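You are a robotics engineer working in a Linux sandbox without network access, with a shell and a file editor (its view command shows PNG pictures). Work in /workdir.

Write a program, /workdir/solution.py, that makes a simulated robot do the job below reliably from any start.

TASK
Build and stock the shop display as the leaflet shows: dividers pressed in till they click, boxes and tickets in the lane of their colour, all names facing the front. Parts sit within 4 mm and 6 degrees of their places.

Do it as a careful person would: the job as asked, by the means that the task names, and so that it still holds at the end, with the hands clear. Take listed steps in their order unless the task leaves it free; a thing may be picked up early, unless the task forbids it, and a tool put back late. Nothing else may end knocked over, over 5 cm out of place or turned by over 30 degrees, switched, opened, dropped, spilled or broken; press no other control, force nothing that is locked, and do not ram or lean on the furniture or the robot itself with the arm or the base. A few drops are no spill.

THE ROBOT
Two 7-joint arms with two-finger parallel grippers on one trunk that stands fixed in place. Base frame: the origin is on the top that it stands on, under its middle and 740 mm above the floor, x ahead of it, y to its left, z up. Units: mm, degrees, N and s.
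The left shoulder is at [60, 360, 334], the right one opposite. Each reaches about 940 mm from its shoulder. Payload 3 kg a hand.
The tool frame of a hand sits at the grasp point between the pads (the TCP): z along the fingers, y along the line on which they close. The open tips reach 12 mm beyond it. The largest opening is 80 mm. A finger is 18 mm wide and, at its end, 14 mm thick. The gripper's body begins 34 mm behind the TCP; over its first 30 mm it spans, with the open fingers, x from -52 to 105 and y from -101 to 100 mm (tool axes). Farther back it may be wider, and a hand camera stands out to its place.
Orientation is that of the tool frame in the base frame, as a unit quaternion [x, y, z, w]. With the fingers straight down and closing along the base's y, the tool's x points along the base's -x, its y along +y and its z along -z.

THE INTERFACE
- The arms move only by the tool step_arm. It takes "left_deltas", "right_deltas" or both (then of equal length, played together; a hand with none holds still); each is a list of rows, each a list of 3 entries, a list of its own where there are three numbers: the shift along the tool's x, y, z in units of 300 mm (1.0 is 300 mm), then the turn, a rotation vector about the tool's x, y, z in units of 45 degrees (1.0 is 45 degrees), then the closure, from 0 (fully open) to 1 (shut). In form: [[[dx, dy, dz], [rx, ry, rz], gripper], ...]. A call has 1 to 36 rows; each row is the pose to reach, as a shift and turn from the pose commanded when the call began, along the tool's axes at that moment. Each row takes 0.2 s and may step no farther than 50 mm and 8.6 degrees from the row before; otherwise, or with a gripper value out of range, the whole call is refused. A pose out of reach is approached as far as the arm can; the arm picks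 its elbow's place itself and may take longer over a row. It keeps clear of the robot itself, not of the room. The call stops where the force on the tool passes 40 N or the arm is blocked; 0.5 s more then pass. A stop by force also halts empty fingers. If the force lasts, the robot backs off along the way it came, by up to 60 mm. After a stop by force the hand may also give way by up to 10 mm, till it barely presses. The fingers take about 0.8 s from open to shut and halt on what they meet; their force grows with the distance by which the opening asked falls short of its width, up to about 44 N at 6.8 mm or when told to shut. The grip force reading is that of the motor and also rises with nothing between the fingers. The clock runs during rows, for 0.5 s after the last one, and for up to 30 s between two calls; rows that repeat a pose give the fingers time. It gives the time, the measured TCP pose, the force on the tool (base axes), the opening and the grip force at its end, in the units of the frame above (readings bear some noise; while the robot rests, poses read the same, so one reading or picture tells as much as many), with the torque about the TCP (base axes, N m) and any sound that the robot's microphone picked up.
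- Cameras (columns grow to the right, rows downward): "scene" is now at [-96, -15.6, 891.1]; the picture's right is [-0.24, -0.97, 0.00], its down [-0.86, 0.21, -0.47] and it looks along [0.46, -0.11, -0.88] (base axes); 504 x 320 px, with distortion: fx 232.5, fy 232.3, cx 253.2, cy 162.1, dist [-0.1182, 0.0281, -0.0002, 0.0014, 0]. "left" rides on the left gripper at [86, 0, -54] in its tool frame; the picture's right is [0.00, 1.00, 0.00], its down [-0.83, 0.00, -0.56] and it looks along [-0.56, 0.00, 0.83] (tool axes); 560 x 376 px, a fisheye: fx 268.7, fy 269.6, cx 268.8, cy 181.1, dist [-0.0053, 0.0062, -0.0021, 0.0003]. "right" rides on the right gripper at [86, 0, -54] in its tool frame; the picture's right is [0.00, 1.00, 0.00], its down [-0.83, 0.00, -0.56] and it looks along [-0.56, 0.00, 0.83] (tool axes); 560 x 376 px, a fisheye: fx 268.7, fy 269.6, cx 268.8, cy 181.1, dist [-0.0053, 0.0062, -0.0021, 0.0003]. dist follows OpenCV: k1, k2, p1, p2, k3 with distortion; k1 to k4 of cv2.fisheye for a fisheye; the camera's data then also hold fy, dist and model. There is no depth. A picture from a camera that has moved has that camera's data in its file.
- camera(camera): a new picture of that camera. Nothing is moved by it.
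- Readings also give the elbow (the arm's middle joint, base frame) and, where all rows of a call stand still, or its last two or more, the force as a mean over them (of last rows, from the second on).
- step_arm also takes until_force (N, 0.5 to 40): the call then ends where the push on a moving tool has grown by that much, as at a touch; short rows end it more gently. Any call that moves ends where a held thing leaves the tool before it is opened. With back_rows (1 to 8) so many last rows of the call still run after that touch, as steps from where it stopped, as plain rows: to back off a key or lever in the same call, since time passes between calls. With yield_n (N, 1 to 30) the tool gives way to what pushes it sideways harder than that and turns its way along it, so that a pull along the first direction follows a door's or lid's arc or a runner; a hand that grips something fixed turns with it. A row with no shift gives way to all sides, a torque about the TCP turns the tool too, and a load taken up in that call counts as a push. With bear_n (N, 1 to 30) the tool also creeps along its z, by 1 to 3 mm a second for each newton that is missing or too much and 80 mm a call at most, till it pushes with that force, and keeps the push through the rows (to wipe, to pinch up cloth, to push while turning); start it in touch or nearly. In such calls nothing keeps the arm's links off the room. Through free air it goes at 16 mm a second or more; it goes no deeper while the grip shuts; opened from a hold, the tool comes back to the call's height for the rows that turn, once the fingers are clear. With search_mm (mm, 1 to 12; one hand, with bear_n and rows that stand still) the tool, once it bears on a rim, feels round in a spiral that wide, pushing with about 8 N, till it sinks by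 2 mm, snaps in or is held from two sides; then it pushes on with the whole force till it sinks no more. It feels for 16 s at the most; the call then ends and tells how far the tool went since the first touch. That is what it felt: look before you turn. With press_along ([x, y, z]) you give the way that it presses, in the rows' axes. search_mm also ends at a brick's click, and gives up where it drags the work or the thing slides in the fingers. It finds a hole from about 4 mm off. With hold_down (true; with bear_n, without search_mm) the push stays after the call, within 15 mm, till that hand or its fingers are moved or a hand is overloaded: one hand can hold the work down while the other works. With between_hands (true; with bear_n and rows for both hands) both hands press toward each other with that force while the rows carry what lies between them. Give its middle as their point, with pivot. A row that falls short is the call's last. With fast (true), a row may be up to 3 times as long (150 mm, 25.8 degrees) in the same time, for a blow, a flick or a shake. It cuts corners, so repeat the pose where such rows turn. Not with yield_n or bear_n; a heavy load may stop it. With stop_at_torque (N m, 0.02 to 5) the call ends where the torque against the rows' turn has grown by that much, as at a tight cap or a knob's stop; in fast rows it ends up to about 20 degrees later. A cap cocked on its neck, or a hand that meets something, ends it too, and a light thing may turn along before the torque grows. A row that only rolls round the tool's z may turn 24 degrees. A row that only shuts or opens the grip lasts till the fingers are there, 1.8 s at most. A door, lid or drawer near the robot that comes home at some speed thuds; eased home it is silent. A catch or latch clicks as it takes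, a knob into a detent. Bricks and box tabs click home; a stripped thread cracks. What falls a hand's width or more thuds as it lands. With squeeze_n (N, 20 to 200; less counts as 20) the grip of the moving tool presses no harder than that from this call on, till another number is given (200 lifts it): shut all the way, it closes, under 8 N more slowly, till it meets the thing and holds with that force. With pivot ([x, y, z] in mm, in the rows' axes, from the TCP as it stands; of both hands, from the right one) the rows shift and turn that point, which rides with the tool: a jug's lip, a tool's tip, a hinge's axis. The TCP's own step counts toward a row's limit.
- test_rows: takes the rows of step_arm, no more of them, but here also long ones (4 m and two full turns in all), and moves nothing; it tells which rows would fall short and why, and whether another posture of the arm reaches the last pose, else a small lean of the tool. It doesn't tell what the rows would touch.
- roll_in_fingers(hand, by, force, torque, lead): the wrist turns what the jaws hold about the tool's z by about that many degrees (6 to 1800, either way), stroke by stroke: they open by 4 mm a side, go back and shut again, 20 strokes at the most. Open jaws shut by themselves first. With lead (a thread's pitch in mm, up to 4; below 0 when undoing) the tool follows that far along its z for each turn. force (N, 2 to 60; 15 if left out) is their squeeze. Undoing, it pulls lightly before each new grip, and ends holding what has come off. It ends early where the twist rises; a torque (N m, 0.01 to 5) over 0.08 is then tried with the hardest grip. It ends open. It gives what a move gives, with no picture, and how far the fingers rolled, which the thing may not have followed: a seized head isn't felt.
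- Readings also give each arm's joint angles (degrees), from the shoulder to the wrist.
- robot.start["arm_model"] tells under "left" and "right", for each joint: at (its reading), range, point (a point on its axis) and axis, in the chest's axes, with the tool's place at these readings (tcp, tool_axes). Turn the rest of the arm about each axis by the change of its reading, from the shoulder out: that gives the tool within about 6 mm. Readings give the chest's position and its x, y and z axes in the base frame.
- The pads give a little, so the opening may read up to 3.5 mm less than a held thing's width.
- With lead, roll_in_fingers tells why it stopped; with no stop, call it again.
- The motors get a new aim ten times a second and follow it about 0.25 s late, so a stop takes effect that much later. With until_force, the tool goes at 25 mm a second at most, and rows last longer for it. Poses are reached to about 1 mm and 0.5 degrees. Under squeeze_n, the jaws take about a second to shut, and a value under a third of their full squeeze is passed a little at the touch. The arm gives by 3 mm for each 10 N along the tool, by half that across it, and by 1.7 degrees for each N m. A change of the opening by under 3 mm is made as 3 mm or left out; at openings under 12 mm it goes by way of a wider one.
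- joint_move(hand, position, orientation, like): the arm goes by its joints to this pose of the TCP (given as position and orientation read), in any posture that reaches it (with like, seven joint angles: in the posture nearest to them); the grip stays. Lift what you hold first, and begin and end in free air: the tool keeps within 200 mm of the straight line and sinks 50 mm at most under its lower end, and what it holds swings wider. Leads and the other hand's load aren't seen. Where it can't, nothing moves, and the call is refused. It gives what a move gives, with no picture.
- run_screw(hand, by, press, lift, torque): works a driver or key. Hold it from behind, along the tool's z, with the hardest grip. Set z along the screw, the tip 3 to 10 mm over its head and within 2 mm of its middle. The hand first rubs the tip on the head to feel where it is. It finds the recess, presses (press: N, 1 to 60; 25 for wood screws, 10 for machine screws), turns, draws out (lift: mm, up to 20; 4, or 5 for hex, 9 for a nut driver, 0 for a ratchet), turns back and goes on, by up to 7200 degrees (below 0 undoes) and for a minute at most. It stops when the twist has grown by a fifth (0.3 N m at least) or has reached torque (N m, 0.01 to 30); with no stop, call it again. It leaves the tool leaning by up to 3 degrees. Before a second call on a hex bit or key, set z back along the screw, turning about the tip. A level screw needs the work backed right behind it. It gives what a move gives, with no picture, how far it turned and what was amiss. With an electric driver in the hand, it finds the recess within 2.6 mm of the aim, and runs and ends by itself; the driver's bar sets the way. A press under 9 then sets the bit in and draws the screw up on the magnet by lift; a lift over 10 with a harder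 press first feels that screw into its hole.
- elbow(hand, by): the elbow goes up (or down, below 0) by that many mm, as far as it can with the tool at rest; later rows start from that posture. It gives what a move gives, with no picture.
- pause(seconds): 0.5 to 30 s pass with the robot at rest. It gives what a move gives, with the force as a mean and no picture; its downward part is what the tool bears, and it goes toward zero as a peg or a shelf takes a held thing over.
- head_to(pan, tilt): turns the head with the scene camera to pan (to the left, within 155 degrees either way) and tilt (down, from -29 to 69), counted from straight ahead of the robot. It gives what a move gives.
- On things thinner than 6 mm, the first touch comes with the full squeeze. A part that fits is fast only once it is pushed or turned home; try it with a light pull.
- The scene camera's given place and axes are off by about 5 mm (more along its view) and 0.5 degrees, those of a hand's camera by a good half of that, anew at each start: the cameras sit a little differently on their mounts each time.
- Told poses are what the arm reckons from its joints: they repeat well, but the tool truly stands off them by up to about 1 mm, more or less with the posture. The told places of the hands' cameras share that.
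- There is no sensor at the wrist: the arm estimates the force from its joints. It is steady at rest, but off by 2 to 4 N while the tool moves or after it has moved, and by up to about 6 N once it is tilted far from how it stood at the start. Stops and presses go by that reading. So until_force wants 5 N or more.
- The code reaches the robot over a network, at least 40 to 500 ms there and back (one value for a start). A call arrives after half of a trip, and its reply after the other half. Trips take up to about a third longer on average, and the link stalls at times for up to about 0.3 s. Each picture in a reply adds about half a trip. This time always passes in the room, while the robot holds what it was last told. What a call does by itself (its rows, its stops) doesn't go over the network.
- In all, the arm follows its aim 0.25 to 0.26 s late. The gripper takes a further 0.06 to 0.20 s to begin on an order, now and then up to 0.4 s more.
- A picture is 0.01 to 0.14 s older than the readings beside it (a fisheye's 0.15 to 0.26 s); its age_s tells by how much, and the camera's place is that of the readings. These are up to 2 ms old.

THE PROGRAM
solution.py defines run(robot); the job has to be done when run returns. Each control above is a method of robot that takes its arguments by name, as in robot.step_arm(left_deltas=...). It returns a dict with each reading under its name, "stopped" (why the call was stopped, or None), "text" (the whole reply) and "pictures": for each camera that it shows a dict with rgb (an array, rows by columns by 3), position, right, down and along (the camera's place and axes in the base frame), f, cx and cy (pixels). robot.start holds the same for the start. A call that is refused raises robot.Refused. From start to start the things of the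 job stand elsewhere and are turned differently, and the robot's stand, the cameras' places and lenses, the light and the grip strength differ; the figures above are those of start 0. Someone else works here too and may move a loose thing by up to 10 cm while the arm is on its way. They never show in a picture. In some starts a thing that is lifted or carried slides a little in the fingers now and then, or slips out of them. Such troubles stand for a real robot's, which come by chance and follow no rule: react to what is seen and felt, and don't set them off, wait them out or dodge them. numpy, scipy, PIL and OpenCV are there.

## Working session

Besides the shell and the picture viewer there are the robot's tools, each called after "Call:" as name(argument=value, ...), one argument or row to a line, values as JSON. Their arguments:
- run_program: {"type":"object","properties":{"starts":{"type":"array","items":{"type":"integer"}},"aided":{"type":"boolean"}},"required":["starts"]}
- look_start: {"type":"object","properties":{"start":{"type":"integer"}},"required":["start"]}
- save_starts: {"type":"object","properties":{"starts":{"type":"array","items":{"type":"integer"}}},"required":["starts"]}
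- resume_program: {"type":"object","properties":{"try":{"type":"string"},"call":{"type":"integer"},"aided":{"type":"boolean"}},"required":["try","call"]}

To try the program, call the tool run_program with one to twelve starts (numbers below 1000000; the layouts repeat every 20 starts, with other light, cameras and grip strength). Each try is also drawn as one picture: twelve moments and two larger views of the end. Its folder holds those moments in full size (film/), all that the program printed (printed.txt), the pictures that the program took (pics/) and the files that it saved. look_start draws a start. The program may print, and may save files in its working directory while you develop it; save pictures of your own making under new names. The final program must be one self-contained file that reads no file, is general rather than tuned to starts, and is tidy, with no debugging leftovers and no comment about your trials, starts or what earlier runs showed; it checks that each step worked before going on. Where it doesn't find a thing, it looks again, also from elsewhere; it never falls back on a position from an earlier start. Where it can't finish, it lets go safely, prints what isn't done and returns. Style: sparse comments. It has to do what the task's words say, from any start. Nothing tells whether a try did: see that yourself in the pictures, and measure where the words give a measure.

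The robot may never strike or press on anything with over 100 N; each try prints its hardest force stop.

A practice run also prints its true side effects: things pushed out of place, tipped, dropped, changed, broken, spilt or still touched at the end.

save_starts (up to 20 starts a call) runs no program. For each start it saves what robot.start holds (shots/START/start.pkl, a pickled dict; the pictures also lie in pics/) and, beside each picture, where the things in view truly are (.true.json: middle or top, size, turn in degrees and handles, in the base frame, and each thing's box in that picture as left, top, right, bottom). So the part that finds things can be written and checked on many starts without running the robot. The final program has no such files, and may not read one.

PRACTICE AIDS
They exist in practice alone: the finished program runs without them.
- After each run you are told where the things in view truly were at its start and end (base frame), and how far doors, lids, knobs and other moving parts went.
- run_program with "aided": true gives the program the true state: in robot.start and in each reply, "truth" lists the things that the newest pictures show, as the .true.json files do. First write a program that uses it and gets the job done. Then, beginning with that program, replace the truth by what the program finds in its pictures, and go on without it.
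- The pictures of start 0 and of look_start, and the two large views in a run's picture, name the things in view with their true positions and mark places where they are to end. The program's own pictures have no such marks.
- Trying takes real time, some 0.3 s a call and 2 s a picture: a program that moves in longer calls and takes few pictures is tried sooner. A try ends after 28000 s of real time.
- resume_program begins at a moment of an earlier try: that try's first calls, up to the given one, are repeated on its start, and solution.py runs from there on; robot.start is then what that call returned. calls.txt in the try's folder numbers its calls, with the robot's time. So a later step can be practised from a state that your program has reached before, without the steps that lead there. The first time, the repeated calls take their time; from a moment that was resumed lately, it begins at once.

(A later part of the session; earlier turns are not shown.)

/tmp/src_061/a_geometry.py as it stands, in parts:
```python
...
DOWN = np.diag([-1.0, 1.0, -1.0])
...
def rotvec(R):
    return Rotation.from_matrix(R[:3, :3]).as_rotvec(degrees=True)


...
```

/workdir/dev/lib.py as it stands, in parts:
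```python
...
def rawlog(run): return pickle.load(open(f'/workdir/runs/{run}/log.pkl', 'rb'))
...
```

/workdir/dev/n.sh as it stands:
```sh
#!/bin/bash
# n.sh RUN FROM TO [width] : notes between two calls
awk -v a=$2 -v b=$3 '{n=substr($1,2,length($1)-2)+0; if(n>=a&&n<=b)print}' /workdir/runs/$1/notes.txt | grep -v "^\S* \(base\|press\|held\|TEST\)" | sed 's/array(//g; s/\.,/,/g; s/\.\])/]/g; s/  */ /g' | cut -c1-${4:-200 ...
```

Call:
run_program(
  starts=[259,266,268,269,270,271,272,273],
  aided=true,
)

```text
start 259: the program ran to its end; ended at 1133 s after 649 calls; force stops 1, the hardest at 40 N; side effects: none; picture: runs/061_start259/film.png
truly, at the start (base frame, mm): front rail middle [340.0, -360.0, 26.0], turned -90.0 degrees; back panel middle [410.0, -360.0, 85.0], turned -90.0 degrees; teal floss box middle [300.0, 269.0, 45.0], turned 174.0 degrees; teal floss box middle [408.0, 60.0, 45.0], turned 95.0 degrees; teal price ticket middle [203.0, 170.0, 28.0], turned -90.0 degrees; orange plaster box middle [288.0, 165.0, 45.0], turned -20.0 degrees; orange plaster box middle [388.0, 250.0, 45.0], turned -90.0 degrees; orange price ticket middle [203.0, 90.0, 28.0], turned -90.0 degrees; purple cotton bud box middle [288.0, 80.0, 45.0], turned -98.0 degrees; purple cotton bud box middle [388.0, 165.0, 45.0], turned -76.0 degrees; purple price ticket middle [203.0, 250.0, 28.0], turned -90.0 degrees; lane divider middle [233.0, -275.0, 42.0], turned -90.0 degrees; lane divider middle [233.0, -331.0, 42.0], turned -90.0 degrees; lane divider middle [233.0, -387.0, 42.0], turned -90.0 degrees; lane divider middle [233.0, -443.0, 42.0], turned -90.0 degrees; display leaflet middle [565.0, 196.0, 133.0], turned -89.0 degrees
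truly, at the end (base frame, mm): front rail middle [258.0, -90.0, 35.0], turned -90.0 degrees; back panel middle [345.0, -89.0, 94.0], turned -90.0 degrees; teal floss box middle [280.0, -34.0, 66.0], turned -90.0 degrees; teal floss box middle [323.0, -35.0, 90.0], turned -90.0 degrees; teal price ticket middle [258.0, -36.0, 41.0], turned -90.0 degrees; orange plaster box middle [279.0, -90.0, 66.0], turned -90.0 degrees; orange plaster box middle [323.0, -91.0, 90.0], turned -90.0 degrees; orange price ticket middle [257.0, -89.0, 41.0], turned -90.0 degrees; purple cotton bud box middle [279.0, -143.0, 66.0], turned -90.0 degrees; purple cotton bud box middle [324.0, -144.0, 90.0], turned -90.0 degrees; purple price ticket middle [258.0, -144.0, 41.0], turned -90.0 degrees; lane divider middle [303.0, -9.0, 51.0], turned -90.0 degrees; lane divider middle [303.0, -63.0, 51.0], turned -90.0 degrees; lane divider middle [303.0, -117.0, 51.0], turned -90.0 degrees; lane divider middle [303.0, -171.0, 51.0], turned -90.0 degrees; display base middle [303.0, -90.0, 34.0], turned -90.0 degrees
Trouble with the panel: stopped in row 11 (right hand): the force on the tool passed its limit at 40 N (the readings are from after the stop).
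The display is built and stocked.

start 266: the program ran to its end; ended at 865 s after 504 calls; force stops 0; side effects: none; picture: runs/061_start266/film.png
truly, at the start (base frame, mm): front rail middle [390.0, -360.0, 26.0], turned -90.0 degrees; back panel middle [460.0, -360.0, 85.0], turned -90.0 degrees; teal floss box middle [338.0, 250.0, 45.0], turned -84.0 degrees; teal floss box middle [438.0, 80.0, 45.0], turned -100.0 degrees; teal price ticket middle [253.0, 170.0, 28.0], turned -90.0 degrees; orange plaster box middle [348.0, 154.0, 45.0], turned -66.0 degrees; orange plaster box middle [457.0, 241.0, 45.0], turned -95.0 degrees; orange price ticket middle [253.0, 90.0, 28.0], turned -90.0 degrees; purple cotton bud box middle [338.0, 80.0, 45.0], turned -98.0 degrees; purple cotton bud box middle [438.0, 165.0, 45.0], turned -76.0 degrees; purple price ticket middle [253.0, 250.0, 28.0], turned -90.0 degrees; lane divider middle [283.0, -275.0, 42.0], turned -90.0 degrees; lane divider middle [283.0, -331.0, 42.0], turned -90.0 degrees; lane divider middle [283.0, -387.0, 42.0], turned -90.0 degrees; lane divider middle [283.0, -443.0, 42.0], turned -90.0 degrees; display leaflet middle [608.0, 233.0, 133.0], turned -90.0 degrees
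truly, at the end (base frame, mm): front rail middle [308.0, -90.0, 35.0], turned -90.0 degrees; back panel middle [395.0, -90.0, 94.0], turned -90.0 degrees; teal floss box middle [375.0, -37.0, 90.0], turned -90.0 degrees; teal floss box middle [330.0, -36.0, 66.0], turned -90.0 degrees; teal price ticket middle [307.0, -35.0, 41.0], turned -90.0 degrees; orange plaster box middle [331.0, -89.0, 66.0], turned -90.0 degrees; orange plaster box middle [375.0, -89.0, 90.0], turned -90.0 degrees; orange price ticket middle [307.0, -90.0, 41.0], turned -90.0 degrees; purple cotton bud box middle [331.0, -144.0, 66.0], turned -90.0 degrees; purple cotton bud box middle [374.0, -144.0, 90.0], turned -89.0 degrees; purple price ticket middle [307.0, -143.0, 41.0], turned -90.0 degrees; lane divider middle [353.0, -9.0, 51.0], turned -90.0 degrees; lane divider middle [353.0, -63.0, 51.0], turned -90.0 degrees; lane divider middle [353.0, -117.0, 51.0], turned -90.0 degrees; lane divider middle [353.0, -171.0, 51.0], turned -90.0 degrees; display base middle [353.0, -90.0, 34.0], turned -90.0 degrees
The display is built and stocked.

start 268: the program ran to its end; ended at 1046 s after 560 calls; force stops 0; side effects: none; picture: runs/061_start268/film.png
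truly, at the start (base frame, mm): front rail middle [390.0, -260.0, 26.0], turned -90.0 degrees; back panel middle [460.0, -260.0, 85.0], turned -90.0 degrees; teal floss box middle [338.0, 350.0, 45.0], turned -84.0 degrees; teal floss box middle [456.0, 178.0, 45.0], turned 110.0 degrees; teal price ticket middle [253.0, 270.0, 28.0], turned -90.0 degrees; orange plaster box middle [338.0, 265.0, 45.0], turned -20.0 degrees; orange plaster box middle [438.0, 350.0, 45.0], turned -90.0 degrees; orange price ticket middle [253.0, 190.0, 28.0], turned -90.0 degrees; purple cotton bud box middle [351.0, 182.0, 45.0], turned 176.0 degrees; purple cotton bud box middle [438.0, 265.0, 45.0], turned -76.0 degrees; purple price ticket middle [253.0, 350.0, 28.0], turned -90.0 degrees; lane divider middle [283.0, -175.0, 42.0], turned -90.0 degrees; lane divider middle [283.0, -231.0, 42.0], turned -90.0 degrees; lane divider middle [283.0, -287.0, 42.0], turned -90.0 degrees; lane divider middle [283.0, -343.0, 42.0], turned -90.0 degrees; display leaflet middle [615.0, 350.0, 133.0], turned -92.0 degrees
truly, at the end (base frame, mm): front rail middle [307.0, 10.0, 35.0], turned -90.0 degrees; back panel middle [395.0, 10.0, 94.0], turned -90.0 degrees; teal floss box middle [331.0, 64.0, 66.0], turned -90.0 degrees; teal floss box middle [374.0, 63.0, 90.0], turned -91.0 degrees; teal price ticket middle [307.0, 64.0, 41.0], turned -90.0 degrees; orange plaster box middle [331.0, 9.0, 66.0], turned -91.0 degrees; orange plaster box middle [373.0, 10.0, 90.0], turned -91.0 degrees; orange price ticket middle [307.0, 10.0, 41.0], turned -90.0 degrees; purple cotton bud box middle [331.0, -44.0, 66.0], turned -91.0 degrees; purple cotton bud box middle [374.0, -44.0, 90.0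], turned -91.0 degrees; purple price ticket middle [307.0, -44.0, 41.0], turned -90.0 degrees; lane divider middle [353.0, 91.0, 51.0], turned -90.0 degrees; lane divider middle [353.0, 37.0, 51.0], turned -90.0 degrees; lane divider middle [353.0, -17.0, 51.0], turned -90.0 degrees; lane divider middle [353.0, -71.0, 51.0], turned -90.0 degrees
The display is built and stocked.

start 269: the program ran to its end; ended at 1204 s after 618 calls; force stops 5, the hardest at 40 N; side effects: none; picture: runs/061_start269/film.png
truly, at the start (base frame, mm): front rail middle [390.0, -260.0, 26.0], turned -90.0 degrees; back panel middle [460.0, -260.0, 85.0], turned -90.0 degrees; teal floss box middle [338.0, 350.0, 45.0], turned -84.0 degrees; teal floss box middle [438.0, 180.0, 45.0], turned -100.0 degrees; teal price ticket middle [253.0, 270.0, 28.0], turned -90.0 degrees; orange plaster box middle [337.0, 253.0, 45.0], turned -41.0 degrees; orange plaster box middle [438.0, 350.0, 45.0], turned -90.0 degrees; orange price ticket middle [253.0, 190.0, 28.0], turned -90.0 degrees; purple cotton bud box middle [338.0, 180.0, 45.0], turned -98.0 degrees; purple cotton bud box middle [438.0, 265.0, 45.0], turned -76.0 degrees; purple price ticket middle [253.0, 350.0, 28.0], turned -90.0 degrees; lane divider middle [283.0, -175.0, 42.0], turned -90.0 degrees; lane divider middle [283.0, -231.0, 42.0], turned -90.0 degrees; lane divider middle [283.0, -287.0, 42.0], turned -90.0 degrees; lane divider middle [283.0, -343.0, 42.0], turned -90.0 degrees; display leaflet middle [613.0, 334.0, 133.0], turned -89.0 degrees
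truly, at the end (base frame, mm): front rail middle [308.0, 9.0, 35.0], turned -90.0 degrees; back panel middle [395.0, 9.0, 94.0], turned -90.0 degrees; teal floss box middle [373.0, 63.0, 90.0], turned -90.0 degrees; teal floss box middle [330.0, 63.0, 66.0], turned -90.0 degrees; teal price ticket middle [308.0, 64.0, 41.0], turned -90.0 degrees; orange plaster box middle [329.0, 9.0, 66.0], turned -90.0 degrees; orange plaster box middle [372.0, 10.0, 90.0], turned -90.0 degrees; orange price ticket middle [308.0, 9.0, 41.0], turned -90.0 degrees; purple cotton bud box middle [330.0, -45.0, 66.0], turned -90.0 degrees; purple cotton bud box middle [374.0, -45.0, 90.0], turned -90.0 degrees; purple price ticket middle [307.0, -44.0, 41.0], turned -90.0 degrees; lane divider middle [353.0, 90.0, 51.0], turned -90.0 degrees; lane divider middle [353.0, 36.0, 51.0], turned -90.0 degrees; lane divider middle [353.0, -18.0, 51.0], turned -90.0 degrees; lane divider middle [353.0, -72.0, 51.0], turned -90.0 degrees
Trouble with the panel: stopped in row 12 (right hand): the force on the tool passed its limit at 40 N (the readings are from after the stop).
Trouble with the panel: stopped in row 12 (right hand): the force on the tool passed its limit at 40 N (the readings are from after the stop).
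Trouble with the panel: stopped in row 12 (right hand): the force on the tool passed its limit at 40 N (the readings are from after the stop).
Trouble with the panel: stopped in row 12 (right hand): the force on the tool passed its limit at 40 N (the readings are from after the stop).
Stopped: stopped in row 12 (right hand): the force on the tool passed its limit at 40 N (the readings are from after the stop).
The display is built and stocked.

start 270: the program ran to its end; ended at 1119 s after 624 calls; force stops 3, the hardest at 40 N; side effects: none; picture: runs/061_start270/film.png
truly, at the start (base frame, mm): front rail middle [340.0, -260.0, 26.0], turned -90.0 degrees; back panel middle [410.0, -260.0, 85.0], turned -90.0 degrees; teal floss box middle [288.0, 350.0, 45.0], turned -84.0 degrees; teal floss box middle [388.0, 180.0, 45.0], turned -100.0 degrees; teal price ticket middle [203.0, 270.0, 28.0], turned -90.0 degrees; orange plaster box middle [288.0, 265.0, 45.0], turned -20.0 degrees; orange plaster box middle [370.0, 368.0, 45.0], turned 145.0 degrees; orange price ticket middle [203.0, 190.0, 28.0], turned -90.0 degrees; purple cotton bud box middle [304.0, 166.0, 45.0], turned 57.0 degrees; purple cotton bud box middle [388.0, 265.0, 45.0], turned -76.0 degrees; purple price ticket middle [203.0, 350.0, 28.0], turned -90.0 degrees; lane divider middle [233.0, -175.0, 42.0], turned -90.0 degrees; lane divider middle [233.0, -231.0, 42.0], turned -90.0 degrees; lane divider middle [233.0, -287.0, 42.0], turned -90.0 degrees; lane divider middle [233.0, -343.0, 42.0], turned -90.0 degrees; display leaflet middle [568.0, 325.0, 133.0], turned -92.0 degrees
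truly, at the end (base frame, mm): front rail middle [258.0, 10.0, 35.0], turned -90.0 degrees; back panel middle [345.0, 10.0, 94.0], turned -90.0 degrees; teal floss box middle [323.0, 64.0, 90.0], turned -90.0 degrees; teal floss box middle [280.0, 64.0, 66.0], turned -90.0 degrees; teal price ticket middle [258.0, 64.0, 41.0], turned -90.0 degrees; orange plaster box middle [280.0, 11.0, 66.0], turned -90.0 degrees; orange plaster box middle [323.0, 10.0, 90.0], turned -90.0 degrees; orange price ticket middle [258.0, 11.0, 41.0], turned -90.0 degrees; purple cotton bud box middle [281.0, -42.0, 66.0], turned -90.0 degrees; purple cotton bud box middle [323.0, -45.0, 90.0], turned -90.0 degrees; purple price ticket middle [258.0, -43.0, 41.0], turned -90.0 degrees; lane divider middle [303.0, 91.0, 51.0], turned -90.0 degrees; lane divider middle [303.0, 37.0, 51.0], turned -90.0 degrees; lane divider middle [303.0, -17.0, 51.0], turned -90.0 degrees; lane divider middle [303.0, -71.0, 51.0], turned -90.0 degrees
Trouble with the panel: stopped in row 12 (right hand): the force on the tool passed its limit at 40 N (the readings are from after the stop).
Stopped: stopped in row 12 (right hand): the force on the tool passed its limit at 40 N (the readings are from after the stop).
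The display is built and stocked.

start 271: the program ran to its end; ended at 2503 s after 1334 calls; force stops 1, the hardest at 41 N; side effects: none; picture: runs/061_start271/film.png
truly, at the start (base frame, mm): front rail middle [337.0, -267.0, 26.0], turned -173.0 degrees; back panel middle [461.0, -410.0, 85.0], turned -90.0 degrees; teal floss box middle [338.0, 200.0, 45.0], turned -84.0 degrees; teal floss box middle [438.0, 30.0, 45.0], turned -100.0 degrees; teal price ticket middle [253.0, 120.0, 28.0], turned -90.0 degrees; orange plaster box middle [338.0, 115.0, 45.0], turned -20.0 degrees; orange plaster box middle [425.0, 217.0, 45.0], turned -169.0 degrees; orange price ticket middle [253.0, 40.0, 28.0], turned -90.0 degrees; purple cotton bud box middle [351.0, 51.0, 45.0], turned -80.0 degrees; purple cotton bud box middle [438.0, 115.0, 45.0], turned -76.0 degrees; purple price ticket middle [253.0, 200.0, 28.0], turned -90.0 degrees; lane divider middle [283.0, -325.0, 42.0], turned -90.0 degrees; lane divider middle [283.0, -381.0, 42.0], turned -90.0 degrees; lane divider middle [283.0, -437.0, 42.0], turned -90.0 degrees; lane divider middle [283.0, -493.0, 42.0], turned -90.0 degrees; display leaflet middle [617.0, 183.0, 133.0], turned -91.0 degrees
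truly, at the end (base frame, mm): front rail middle [303.0, -138.0, 35.0], turned -90.0 degrees; back panel middle [355.0, -347.0, 21.0], turned -79.0 degrees; teal floss box middle [369.0, -83.0, 90.0], turned -89.0 degrees; teal floss box middle [325.0, -85.0, 66.0], turned -89.0 degrees; teal price ticket middle [251.0, 121.0, 28.0], turned -91.0 degrees; orange plaster box middle [326.0, -137.0, 66.0], turned -90.0 degrees; orange plaster box middle [370.0, -137.0, 90.0], turned -90.0 degrees; orange price ticket middle [250.0, 41.0, 28.0], turned -91.0 degrees; purple cotton bud box middle [327.0, -191.0, 66.0], turned -90.0 degrees; purple cotton bud box middle [370.0, -190.0, 90.0], turned -90.0 degrees; purple price ticket middle [252.0, 201.0, 28.0], turned -91.0 degrees; lane divider middle [348.0, -56.0, 51.0], turned -90.0 degrees; lane divider middle [348.0, -110.0, 51.0], turned -90.0 degrees; lane divider middle [348.0, -164.0, 51.0], turned -90.0 degrees; lane divider middle [349.0, -218.0, 51.0], turned -90.0 degrees; display base middle [348.0, -137.0, 34.0], turned -90.0 degrees
Trouble with the divider: stopped in row 2 (right hand): the force on the tool passed its limit at 41 N (the readings are from after the stop).
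Trouble with the panel: stopped in row 12 (right hand): the held thing left the tool.
Trouble with the panel: the panel is not where it was.
Trouble with the panel: the panel is not where it was.
Trouble with the panel: the panel is not where it was.
Trouble with the panel: the panel is not where it was.
Trouble with the panel: the panel is not where it was.
Stopped: too many attempts with the panel failed.
Not done: panel, orange ticket, teal ticket, purple ticket.

start 272: the program ran to its end; ended at 1104 s after 576 calls; force stops 1, the hardest at 40 N; side effects: none; picture: runs/061_start272/film.png
truly, at the start (base frame, mm): front rail middle [390.0, -260.0, 26.0], turned -90.0 degrees; back panel middle [460.0, -260.0, 85.0], turned -90.0 degrees; teal floss box middle [338.0, 350.0, 45.0], turned -84.0 degrees; teal floss box middle [419.0, 198.0, 45.0], turned 77.0 degrees; teal price ticket middle [253.0, 270.0, 28.0], turned -90.0 degrees; orange plaster box middle [338.0, 265.0, 45.0], turned -20.0 degrees; orange plaster box middle [438.0, 350.0, 45.0], turned -90.0 degrees; orange price ticket middle [253.0, 190.0, 28.0], turned -90.0 degrees; purple cotton bud box middle [338.0, 180.0, 45.0], turned -98.0 degrees; purple cotton bud box middle [438.0, 265.0, 45.0], turned -76.0 degrees; purple price ticket middle [253.0, 350.0, 28.0], turned -90.0 degrees; lane divider middle [283.0, -175.0, 42.0], turned -90.0 degrees; lane divider middle [283.0, -231.0, 42.0], turned -90.0 degrees; lane divider middle [283.0, -287.0, 42.0], turned -90.0 degrees; lane divider middle [283.0, -343.0, 42.0], turned -90.0 degrees; display leaflet middle [622.0, 356.0, 133.0], turned -90.0 degrees
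truly, at the end (base frame, mm): front rail middle [308.0, 11.0, 35.0], turned -90.0 degrees; back panel middle [395.0, 9.0, 94.0], turned -90.0 degrees; teal floss box middle [373.0, 64.0, 90.0], turned -90.0 degrees; teal floss box middle [331.0, 65.0, 66.0], turned -90.0 degrees; teal price ticket middle [307.0, 65.0, 41.0], turned -90.0 degrees; orange plaster box middle [331.0, 11.0, 66.0], turned -91.0 degrees; orange plaster box middle [374.0, 10.0, 90.0], turned -91.0 degrees; orange price ticket middle [307.0, 11.0, 41.0], turned -90.0 degrees; purple cotton bud box middle [332.0, -45.0, 66.0], turned -91.0 degrees; purple cotton bud box middle [373.0, -44.0, 90.0], turned -91.0 degrees; purple price ticket middle [307.0, -43.0, 41.0], turned -90.0 degrees; lane divider middle [353.0, 91.0, 51.0], turned -91.0 degrees; lane divider middle [353.0, 37.0, 51.0], turned -90.0 degrees; lane divider middle [353.0, -17.0, 51.0], turned -91.0 degrees; lane divider middle [353.0, -71.0, 51.0], turned -91.0 degrees
Trouble with the panel: stopped in row 12 (right hand): the force on the tool passed its limit at 40 N (the readings are from after the stop).
The display is built and stocked.

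start 273: the program ran to its end; ended at 1007 s after 590 calls; force stops 1, the hardest at 40 N; side effects: none; picture: runs/061_start273/film.png
truly, at the start (base frame, mm): front rail middle [390.0, -360.0, 26.0], turned -90.0 degrees; back panel middle [460.0, -360.0, 85.0], turned -90.0 degrees; teal floss box middle [338.0, 250.0, 45.0], turned -84.0 degrees; teal floss box middle [438.0, 80.0, 45.0], turned -100.0 degrees; teal price ticket middle [253.0, 170.0, 28.0], turned -90.0 degrees; orange plaster box middle [338.0, 165.0, 45.0], turned -20.0 degrees; orange plaster box middle [438.0, 250.0, 45.0], turned -90.0 degrees; orange price ticket middle [253.0, 90.0, 28.0], turned -90.0 degrees; purple cotton bud box middle [338.0, 80.0, 45.0], turned -98.0 degrees; purple cotton bud box middle [426.0, 184.0, 45.0], turned -100.0 degrees; purple price ticket middle [253.0, 250.0, 28.0], turned -90.0 degrees; lane divider middle [283.0, -275.0, 42.0], turned -90.0 degrees; lane divider middle [283.0, -331.0, 42.0], turned -90.0 degrees; lane divider middle [283.0, -387.0, 42.0], turned -90.0 degrees; lane divider middle [283.0, -443.0, 42.0], turned -90.0 degrees; display leaflet middle [617.0, 176.0, 133.0], turned -92.0 degrees
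truly, at the end (base frame, mm): front rail middle [308.0, -89.0, 35.0], turned -90.0 degrees; back panel middle [395.0, -90.0, 94.0], turned -90.0 degrees; teal floss box middle [373.0, -36.0, 90.0], turned -91.0 degrees; teal floss box middle [329.0, -36.0, 66.0], turned -90.0 degrees; teal price ticket middle [307.0, -36.0, 41.0], turned -90.0 degrees; orange plaster box middle [328.0, -89.0, 66.0], turned -90.0 degrees; orange plaster box middle [372.0, -90.0, 90.0], turned -90.0 degrees; orange price ticket middle [307.0, -90.0, 41.0], turned -90.0 degrees; purple cotton bud box middle [330.0, -143.0, 66.0], turned -90.0 degrees; purple cotton bud box middle [373.0, -144.0, 90.0], turned -90.0 degrees; purple price ticket middle [307.0, -144.0, 41.0], turned -90.0 degrees; lane divider middle [353.0, -9.0, 51.0], turned -90.0 degrees; lane divider middle [353.0, -63.0, 51.0], turned -90.0 degrees; lane divider middle [353.0, -117.0, 51.0], turned -90.0 degrees; lane divider middle [353.0, -171.0, 51.0], turned -90.0 degrees; display base middle [353.0, -90.0, 34.0], turned -90.0 degrees
Trouble with the panel: stopped in row 12 (right hand): the force on the tool passed its limit at 40 N (the readings are from after the stop).
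The display is built and stocked.
```

```bash
cd /workdir; grep -a -B4 -A2 "STOP" runs/061_start272/notes.txt | cut -c1-200; python - <<'E'
import sys; sys.path.insert(0,'dev')
from lib import *
for run in ('061_start272','061_start259','061_start273'):
    L=rawlog(run)
    i=next(i for i,(n,k,r) in enumerate(L) if 'passed its limit' in (r.get('stopped') or ''))
    for j in range(i-8,i+1):
        n,k,r=L[j]
        if 'right_position' in r: print(j,n,len(k.get('right_deltas',[])),r['right_position'],rotvec(Rotation.from_quat(r['right_orientation']).as_matrix()@DOWN.T).round(),r['right_elbow'],r['right_joint angles'],r['right_contact_force'])
        else: print(j,n,r.get('text','')[:80])
    print(L[i][2]['text'][:900])
E
```

```text
[349] hop 0.7
[352] lower panel True 16.0 [ 1.4 -1.1 -1.4] 
[353] lower panel True 0.9 [ 0.6 -0.5  0.8] 
[356] confirm panel [-0.17  0.27  0.06] [-0.01 -0.01 -0.06] 0.77 124 <err [-0.3  0.6 -0.1] yaw -0 tilt 0>
[365] STOP stopped in row 12 (right hand): the force on the tool passed its limit at 40 N (the readings are from after the stop); the commanded pose is now the measured one
[365] TROUBLE stopped in row 12 (right hand): the force on the tool passed its limit at 40 N (the readings are from after the stop)
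[376] stock [('panel', array([393.,  10.,  94.]), 0, 0.83, 0.73)]
357 test_rows every row is in reach
358 step_arm 17 [361.2, 1.7, 213.0] [-0. -1. 14.] [101.1, -308.1, 654.0] [44.2, -3.0, 6.2, 141.8, -0.4, 40.8, 36.2] [-2.0, -0.7, 0.2]
359 camera taken
360 test_rows every row is in reach
361 step_arm 29 [425.3, 1.4, 212.1] [  1.  -0. 164.] [136.2, -287.8, 643.8] [38.6, 4.0, 6.0, 132.9, 0.4, 43.4, -120.2] [-1.2, -1.6, -0.6]
362 camera taken
363 test_rows every row is in reach
364 step_arm 25 [407.0, -0.1, 212.7] [9. 5. 3.] [124.0, -298.9, 648.0] [39.0, 1.1, 5.0, 137.4, 15.9, 40.1, 29.1] [0.3, -2.6, -0.1]
365 step_arm 12 [398.9, -1.6, 184.0] [  7.  13. -60.] [134.1, -290.9, 644.1] [38.4, 3.5, 5.7, 139.6, 23.5, 35.9, 85.7] [0.4, 0.2, 2.3]
time: 651.5
left_position: [-243.9, 664.2, 319.8]
left_orientation: [-0.707, 0.708, 0.001, 0.0]
left_contact_force: [-0.2, -0.2, 0.9]
left_moment: [0.05, -0.01, -0.01]
left_grip_width: 35.5
left_grasp_force: 0.1
left_joint angles: [-130.6, -19.7, -4.2, 141.5, -1.6, 58.0, -43.8]
left_elbow: [73.9, 334.1, 658.8]
right_position: [398.9, -1.6, 184.0]
right_orientation: [0.5, 0.857, 0.059, -0.108]
right_contact_force: [0.4, 0.2, 2.3]
right_moment: [-0.24, 0.09, -0.2]
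right_grip_width: 14.0
right_grasp_force: 0.0
right_joint angles: [38.4, 3.5, 5.7, 139.6, 23.5, 35.9, 85.7]
right_elbow: [134.1, -290.9, 644.1]
right joints allow a turn about the tool's z of: [30.0, -290.0]
chest position: [-0.0, -0.0, 334.0]
chest axes: [[1.0, 0.0, 0.0], [0.0, 1.0, 0.0], [0.0, 0.0, 1.0]]
head pan, tilt: [-4.1, 61.0]
stops so far: 1, the hardest at 40 N
stopped in row 12 (right hand): the force on the tool passe
422 camera taken
423 test_rows every row is in reach
424 step_arm 25 [375.5, -99.2, 213.1] [  1.  -0. 165.] [94.0, -381.9, 658.0] [67.0, -14.2, -28.6, 152.1, -9.3, 41.2, -119.1] [-0.8, 0.5, 0.0]
425 camera taken
426 test_rows every row is in reach
427 step_arm 9 [393.1, -87.7, 319.9] [ -0.   0. 165.] [72.1, -416.0, 656.0] [65.3, -21.5, -24.7, 141.2, -10.5, 58.8, -117.7] [-0.2, 0.1, -0.4]
428 joint_move 0 [415.1, -118.1, 320.5] [  0.  -0. -60.] [19.9, -350.8, 658.0] [18.7, -20.3, 14.9, 141.3, 5.8, 58.5, 89.4] [-0.5, 1.0, -0.8]
429 test_rows every row is in reach
430 step_arm 11 [349.6, -102.4, 183.9] [  7.  13. -59.] [61.9, -339.0, 660.0] [26.3, -12.3, 13.0, 157.5, 29.2, 36.4, 74.9] [0.0, 0.4, 0.8]
time: 714.0
left_position: [-244.4, 664.3, 320.1]
left_orientation: [0.707, -0.707, 0.0, -0.001]
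left_contact_force: [1.8, -1.7, 0.4]
left_moment: [-0.01, 0.15, -0.04]
left_grip_width: 35.3
left_grasp_force: 0.1
left_joint angles: [-130.4, -19.5, -4.4, 141.3, -1.5, 58.2, -43.8]
left_elbow: [73.0, 335.1, 659.0]
right_position: [349.6, -102.4, 183.9]
right_orientation: [0.494, 0.86, 0.059, -0.109]
right_contact_force: [0.0, 0.4, 0.8]
right_moment: [-0.05, -0.06, -0.09]
right_grip_width: 14.1
right_grasp_force: 0.1
right_joint angles: [26.3, -12.3, 13.0, 157.5, 29.2, 36.4, 74.9]
right_elbow: [61.9, -339.0, 660.0]
right joints allow a turn about the tool's z of: [50.0, -350.0]
chest position: [-0.0, 0.0, 334.1]
chest axes: [[1.0, 0.0, 0.0], [0.0, 1.0, 0.0], [0.0, 0.0, 1.0]]
head pan, tilt: [-11.2, 62.5]
stops so far: 1, the hardest at 40 N
stopped in row 11 (right hand): the force on the too
381 test_rows every row is in reach
382 step_arm 17 [360.8, -99.0, 213.8] [-0. -1. 15.] [48.1, -348.9, 659.9] [30.9, -15.2, 10.7, 154.9, 3.4, 39.6, 23.5] [-1.5, -1.2, -1.6]
383 camera taken
384 test_rows every row is in reach
385 step_arm 25 [425.4, -99.5, 213.4] [  1.   0. 165.] [102.1, -334.9, 657.0] [41.9, -6.1, -6.6, 145.1, -0.2, 41.5, -129.4] [-3.6, 0.5, -1.7]
386 camera taken
387 test_rows every row is in reach
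388 step_arm 25 [406.5, -100.6, 212.8] [9. 5. 3.] [86.0, -339.2, 658.9] [30.5, -8.8, 3.8, 148.6, 17.1, 40.8, 18.5] [-0.6, -2.1, -1.5]
389 step_arm 12 [398.7, -100.8, 184.4] [  7.  13. -60.] [99.9, -329.2, 657.0] [30.3, -5.7, 4.2, 150.3, 24.8, 37.2, 74.3] [-2.1, -1.1, -1.4]
time: 633.2
left_position: [-243.7, 663.9, 319.9]
left_orientation: [-0.707, 0.707, -0.001, 0.0]
left_contact_force: [-1.2, 0.8, 0.8]
left_moment: [-0.03, -0.05, 0.23]
left_grip_width: 35.1
left_grasp_force: 0.1
left_joint angles: [-130.4, -19.5, -4.4, 141.3, -1.6, 58.4, -43.7]
left_elbow: [73.0, 335.1, 658.9]
right_position: [398.7, -100.8, 184.4]
right_orientation: [0.496, 0.859, 0.06, -0.109]
right_contact_force: [-2.1, -1.1, -1.4]
right_moment: [0.11, -0.32, -0.01]
right_grip_width: 14.0
right_grasp_force: 0.1
right_joint angles: [30.3, -5.7, 4.2, 150.3, 24.8, 37.2, 74.3]
right_elbow: [99.9, -329.2, 657.0]
right joints allow a turn about the tool's z of: [40.0, -280.0]
chest position: [0.1, -0.0, 333.9]
chest axes: [[1.0, 0.0, 0.0], [0.0, 1.0, 0.0], [0.0, 0.0, 1.0]]
head pan, tilt: [-21.0, 55.1]
stops so far: 1, the hardest at 40 N
stopped in row 12 (right hand): the force on the too
```

```bash
cd /workdir; grep -a -n "TROUBLE" runs/061_start271/notes.txt | cut -c1-120; n=$(grep -a "STEP ('panel'" runs/061_start271/notes.txt | head -1 | sed 's/\[\([0-9]*\)\].*/\1/'); dev/n.sh 061_start271 $n 2000 230 | grep -v "sweep" | head -60
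```

```text
86:[192] TROUBLE stopped in row 2 (right hand): the force on the tool passed its limit at 41 N (the readings are from af
187:[446] TROUBLE stopped in row 12 (right hand): the held thing left the tool
211:[543] TROUBLE the panel is not where it was
227:[608] TROUBLE the panel is not where it was
243:[699] TROUBLE the panel is not where it was
342:[1084] TROUBLE the panel is not where it was
358:[1170] TROUBLE the panel is not where it was
[431] confirm teal box [ 0.44 -0.66 0.09] [ 0.07 -0.06 -0.71] 0.71 101 <err [-0.1 -0.7 -1.1] yaw -0 tilt 0>
[431] STEP ('panel', 'panel', (42, 0, 9)) 1
[437] plan [('panel', 'right', [0.0, -10.0, 145.0], 4, [395.0, -137.0, 18.0])] 8
[440] pick panel right [ 0. -10. 145.] -0.0 [-4. -4. 90.] moved [0.2 0.09 0.04] [-0. -0.59 -0.17] 0.86 163 <err [-0.7 -0.5 0.4] yaw -0 tilt 5>
[443] grasp panel right 4 4.0 [ 6. -1.3 1.1] <err [-0.7 -0.5 0.4] yaw -0 tilt 5>
[446] STOP stopped in row 12 (right hand): the held thing left the tool; the commanded pose is now the measured one
[446] TROUBLE stopped in row 12 (right hand): the held thing left the tool
[460] stock [('panel', [ 355, -337, 23], 1, 0.95, 0.1)]
[460] STEP ('panel', 'panel', (42, 0, 9)) 2
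[470] front panel 0.10327941356896148 0.11119325586563511 0.889215120831041 [0.31 0.56 0.12] <err [-0.4 -0.5 1.2] yaw 0 tilt 83>
[471] plan [('panel', 'right', [6.0, 2.0, 166.0], 0, [457.0, -336.0, 12.0])] 4
[474] pick panel right [ 6.25 2.23 166.28] 0.0 [ 0. 25. -0.] moved [-0.63 0.21 0.71] [ 0.19 -0.58 -0.01] 0.9 101 <err [-1. -0.2 1.9] yaw 0 tilt 83>
[489] stock [('panel', [ 378, -337, 11], -179, 0.95, 0.0)]
[489] STEP ('panel', 'panel', (42, 0, 9)) 3
[499] front panel 0 0.09778673313803521 0.9150346457866012 [ 10.49 -0.22 178.09] <err [-1. -1. 0.4] yaw -0 tilt 83>
[500] plan [('panel', 'right', [13.0, 98.0, -20.0], 0, [429.0, -358.0, 11.0])] 5
[503] pick panel right [ 12.78 97.62 -20.12] 0.0 [ 0. -0. 135.] moved [-1.05 0.33 0.2 ] [-0.08 -0.35 -0.17] 0.89 169 <err [-2. -0.6 0.6] yaw -0 tilt 83>
[519] stock [('panel', [ 355, -355, 11], 180, 0.95, 0.0)]
[519] STEP ('panel', 'panel', (42, 0, 9)) 4
[529] front panel 1.4037131421813379e-08 0.0017981017718581116 0.3119113513369457 [ -0.19 -0.24 -177.72] <err [ -0.5 -0.5 -10.2] yaw -0 tilt 83>
[530] plan [('panel', 'right', [11.0, -41.0, 173.0], 0, [255.0, -364.0, 11.0])] 6
[533] pick panel right [ 11. -41. 173.29] 0.0 [ 0. -0. 112.] moved [ 5.25 -3.48 -0.03] [-0.02 0.06 2.41] 0.32 146 <err [ -3.1 -3.4 -10. ] yaw -180 tilt 83>
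[543] TROUBLE the panel is not where it was
[555] stock [('panel', [ 362, -356, 22], 2, 0.82, 0.11)]
[555] STEP ('panel', 'panel', (42, 0, 9)) 5
[565] front panel 0.10578095868099964 0.10785298468532406 0.92500118747293 [-0.42 0.13 -0.06] <err [-1.6 -0.1 0.3] yaw -0 tilt 83>
[566] plan [('panel', 'right', [7.0, -83.0, 172.0], 0, [455.0, -334.0, 11.0])] 3
[569] pick panel right [ 6.53 -83.33 171.64] 0.0 [ 10. 24. -44.] moved [-0.12 -0.04 0.3 ] [ 0.15 -0.21 0.07] 0.89 169 <err [-1.7 -0.2 0.6] yaw 0 tilt 83>
[584] gone panel
[584] stock [('panel', [ 370, -347, 15], -177, 0.52, 0.0)]
[584] STEP ('panel', 'panel', (42, 0, 9)) 6
[594] front panel 0.001111846507360898 0.01035319909778961 0.3005748901287154 [ 0.11 -0.63 0.19] <err [ 0.2 -0.2 -3.1] yaw -180 tilt 83>
[595] plan [('panel', 'right', [10.0, 104.0, 169.0], 0, [276.0, -333.0, 15.0])] 5
[598] pick panel right [ 10.34 103.69 169.48] 0.0 [ 0. -0. 90.] moved [-0.22 4.06 0.14] [-0.13 0.07 -5.64] 0.39 125 <err [-4.1 4.6 -4.8] yaw 174 tilt 83>
[608] TROUBLE the panel is not where it was
[623] stock []
[638] stock [('panel', [ 373, -349, 21], 3, 0.95, 0.09)]
[638] STEP ('panel', 'panel', (42, 0, 9)) 7
[651] front panel 0.09455557662962648 0.10044285351035279 0.9450920933943008 [-0.59 0.38 0.05] <err [-0.7 0.6 0.9] yaw 0 tilt 83>
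[652] plan [('panel', 'right', [6.0, -111.0, 37.0], 0, [439.0, -319.0, 12.0])] 2
[656] pick panel right [ 5.59 -110.92 37.37] 0.0 [ 0. -0. 112.] moved [-0.11 -1.3 0.26] [ 0.35 -0.13 0.03] 0.92 130 <err [-0.9 -0.7 1.2] yaw 0 tilt 83>
[672] stock [('panel', [ 371, -339, 11], -177, 0.95, 0.0)]
[672] STEP ('panel', 'panel', (42, 0, 9)) 8
[682] front panel 1.3188874646970652e-08 8.53313073277194e-05 0.3058116612681575 [ 0.03 -0.59 -178.82] <err [-1. -0.5 -8.6] yaw 0 tilt 83>
[683] plan [('panel', 'right', [13.0, 55.0, 176.0], 0, [271.0, -333.0, 11.0])] 4
[686] pick panel right [ 12.61 54.85 175.66] 0.0 [-7. 11. 67.] moved [ 0.64 -1.44 0.03] [0.06 0.01 0.31] 0.23 226 <err [-1.6 1.3 -9. ] yaw 179 tilt 83>
[699] TROUBLE the panel is not where it was
[714] stock []
[729] stock [('panel', [ 372, -343, 21], 4, 0.94, 0.1)]
[729] STEP ('panel', 'panel', (42, 0, 9)) 9
[742] front panel 0.10358442827022654 0.1028978628869945 0.9375253773254967 [-0.8 -0.1 0.01] <err [-1.3 0.1 1.1] yaw -0 tilt 83>
[743] plan [('panel', 'right', [15.0, -56.0, -22.0], 0, [423.0, -327.0, 12.0])] 3
[746] pick panel right [ 15.31 -56.31 -21.7 ] 0.0 [-7. 11. 67.] moved [ 0.17 -0.34 -0.21] [ 0.29 -0.33 -0.06] 0.87 222 <err [-1.1 -0.3 0.9] yaw -0 tilt 83>
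[761] gone panel
[761] stock [('panel', [ 363, -334, 22], 1, 0.79, 0.11)]
[761] STEP ('panel', 'panel', (42, 0, 9)) 10
[771] front panel 0.10875088910488326 0.1098401359426174 0.9133027309673256 [-0.17 0.07 0.13] <err [-0.4 -0.8 0.5] yaw -0 tilt 83>
[772] plan [('panel', 'right', [13.0, -1.0, -19.0], 0, [412.0, -333.0, 12.0])] 3
[775] pick panel right [ 13.18 -1.39 -18.66] 0.0 [-0. 0. 90.] moved [ 0.5 -0.4 0.29] [-0.01 -0.59 -0.19] 0.87 183 <err [ 0.1 -1.2 0.8] yaw -0 tilt 83>
[790] gone panel
```

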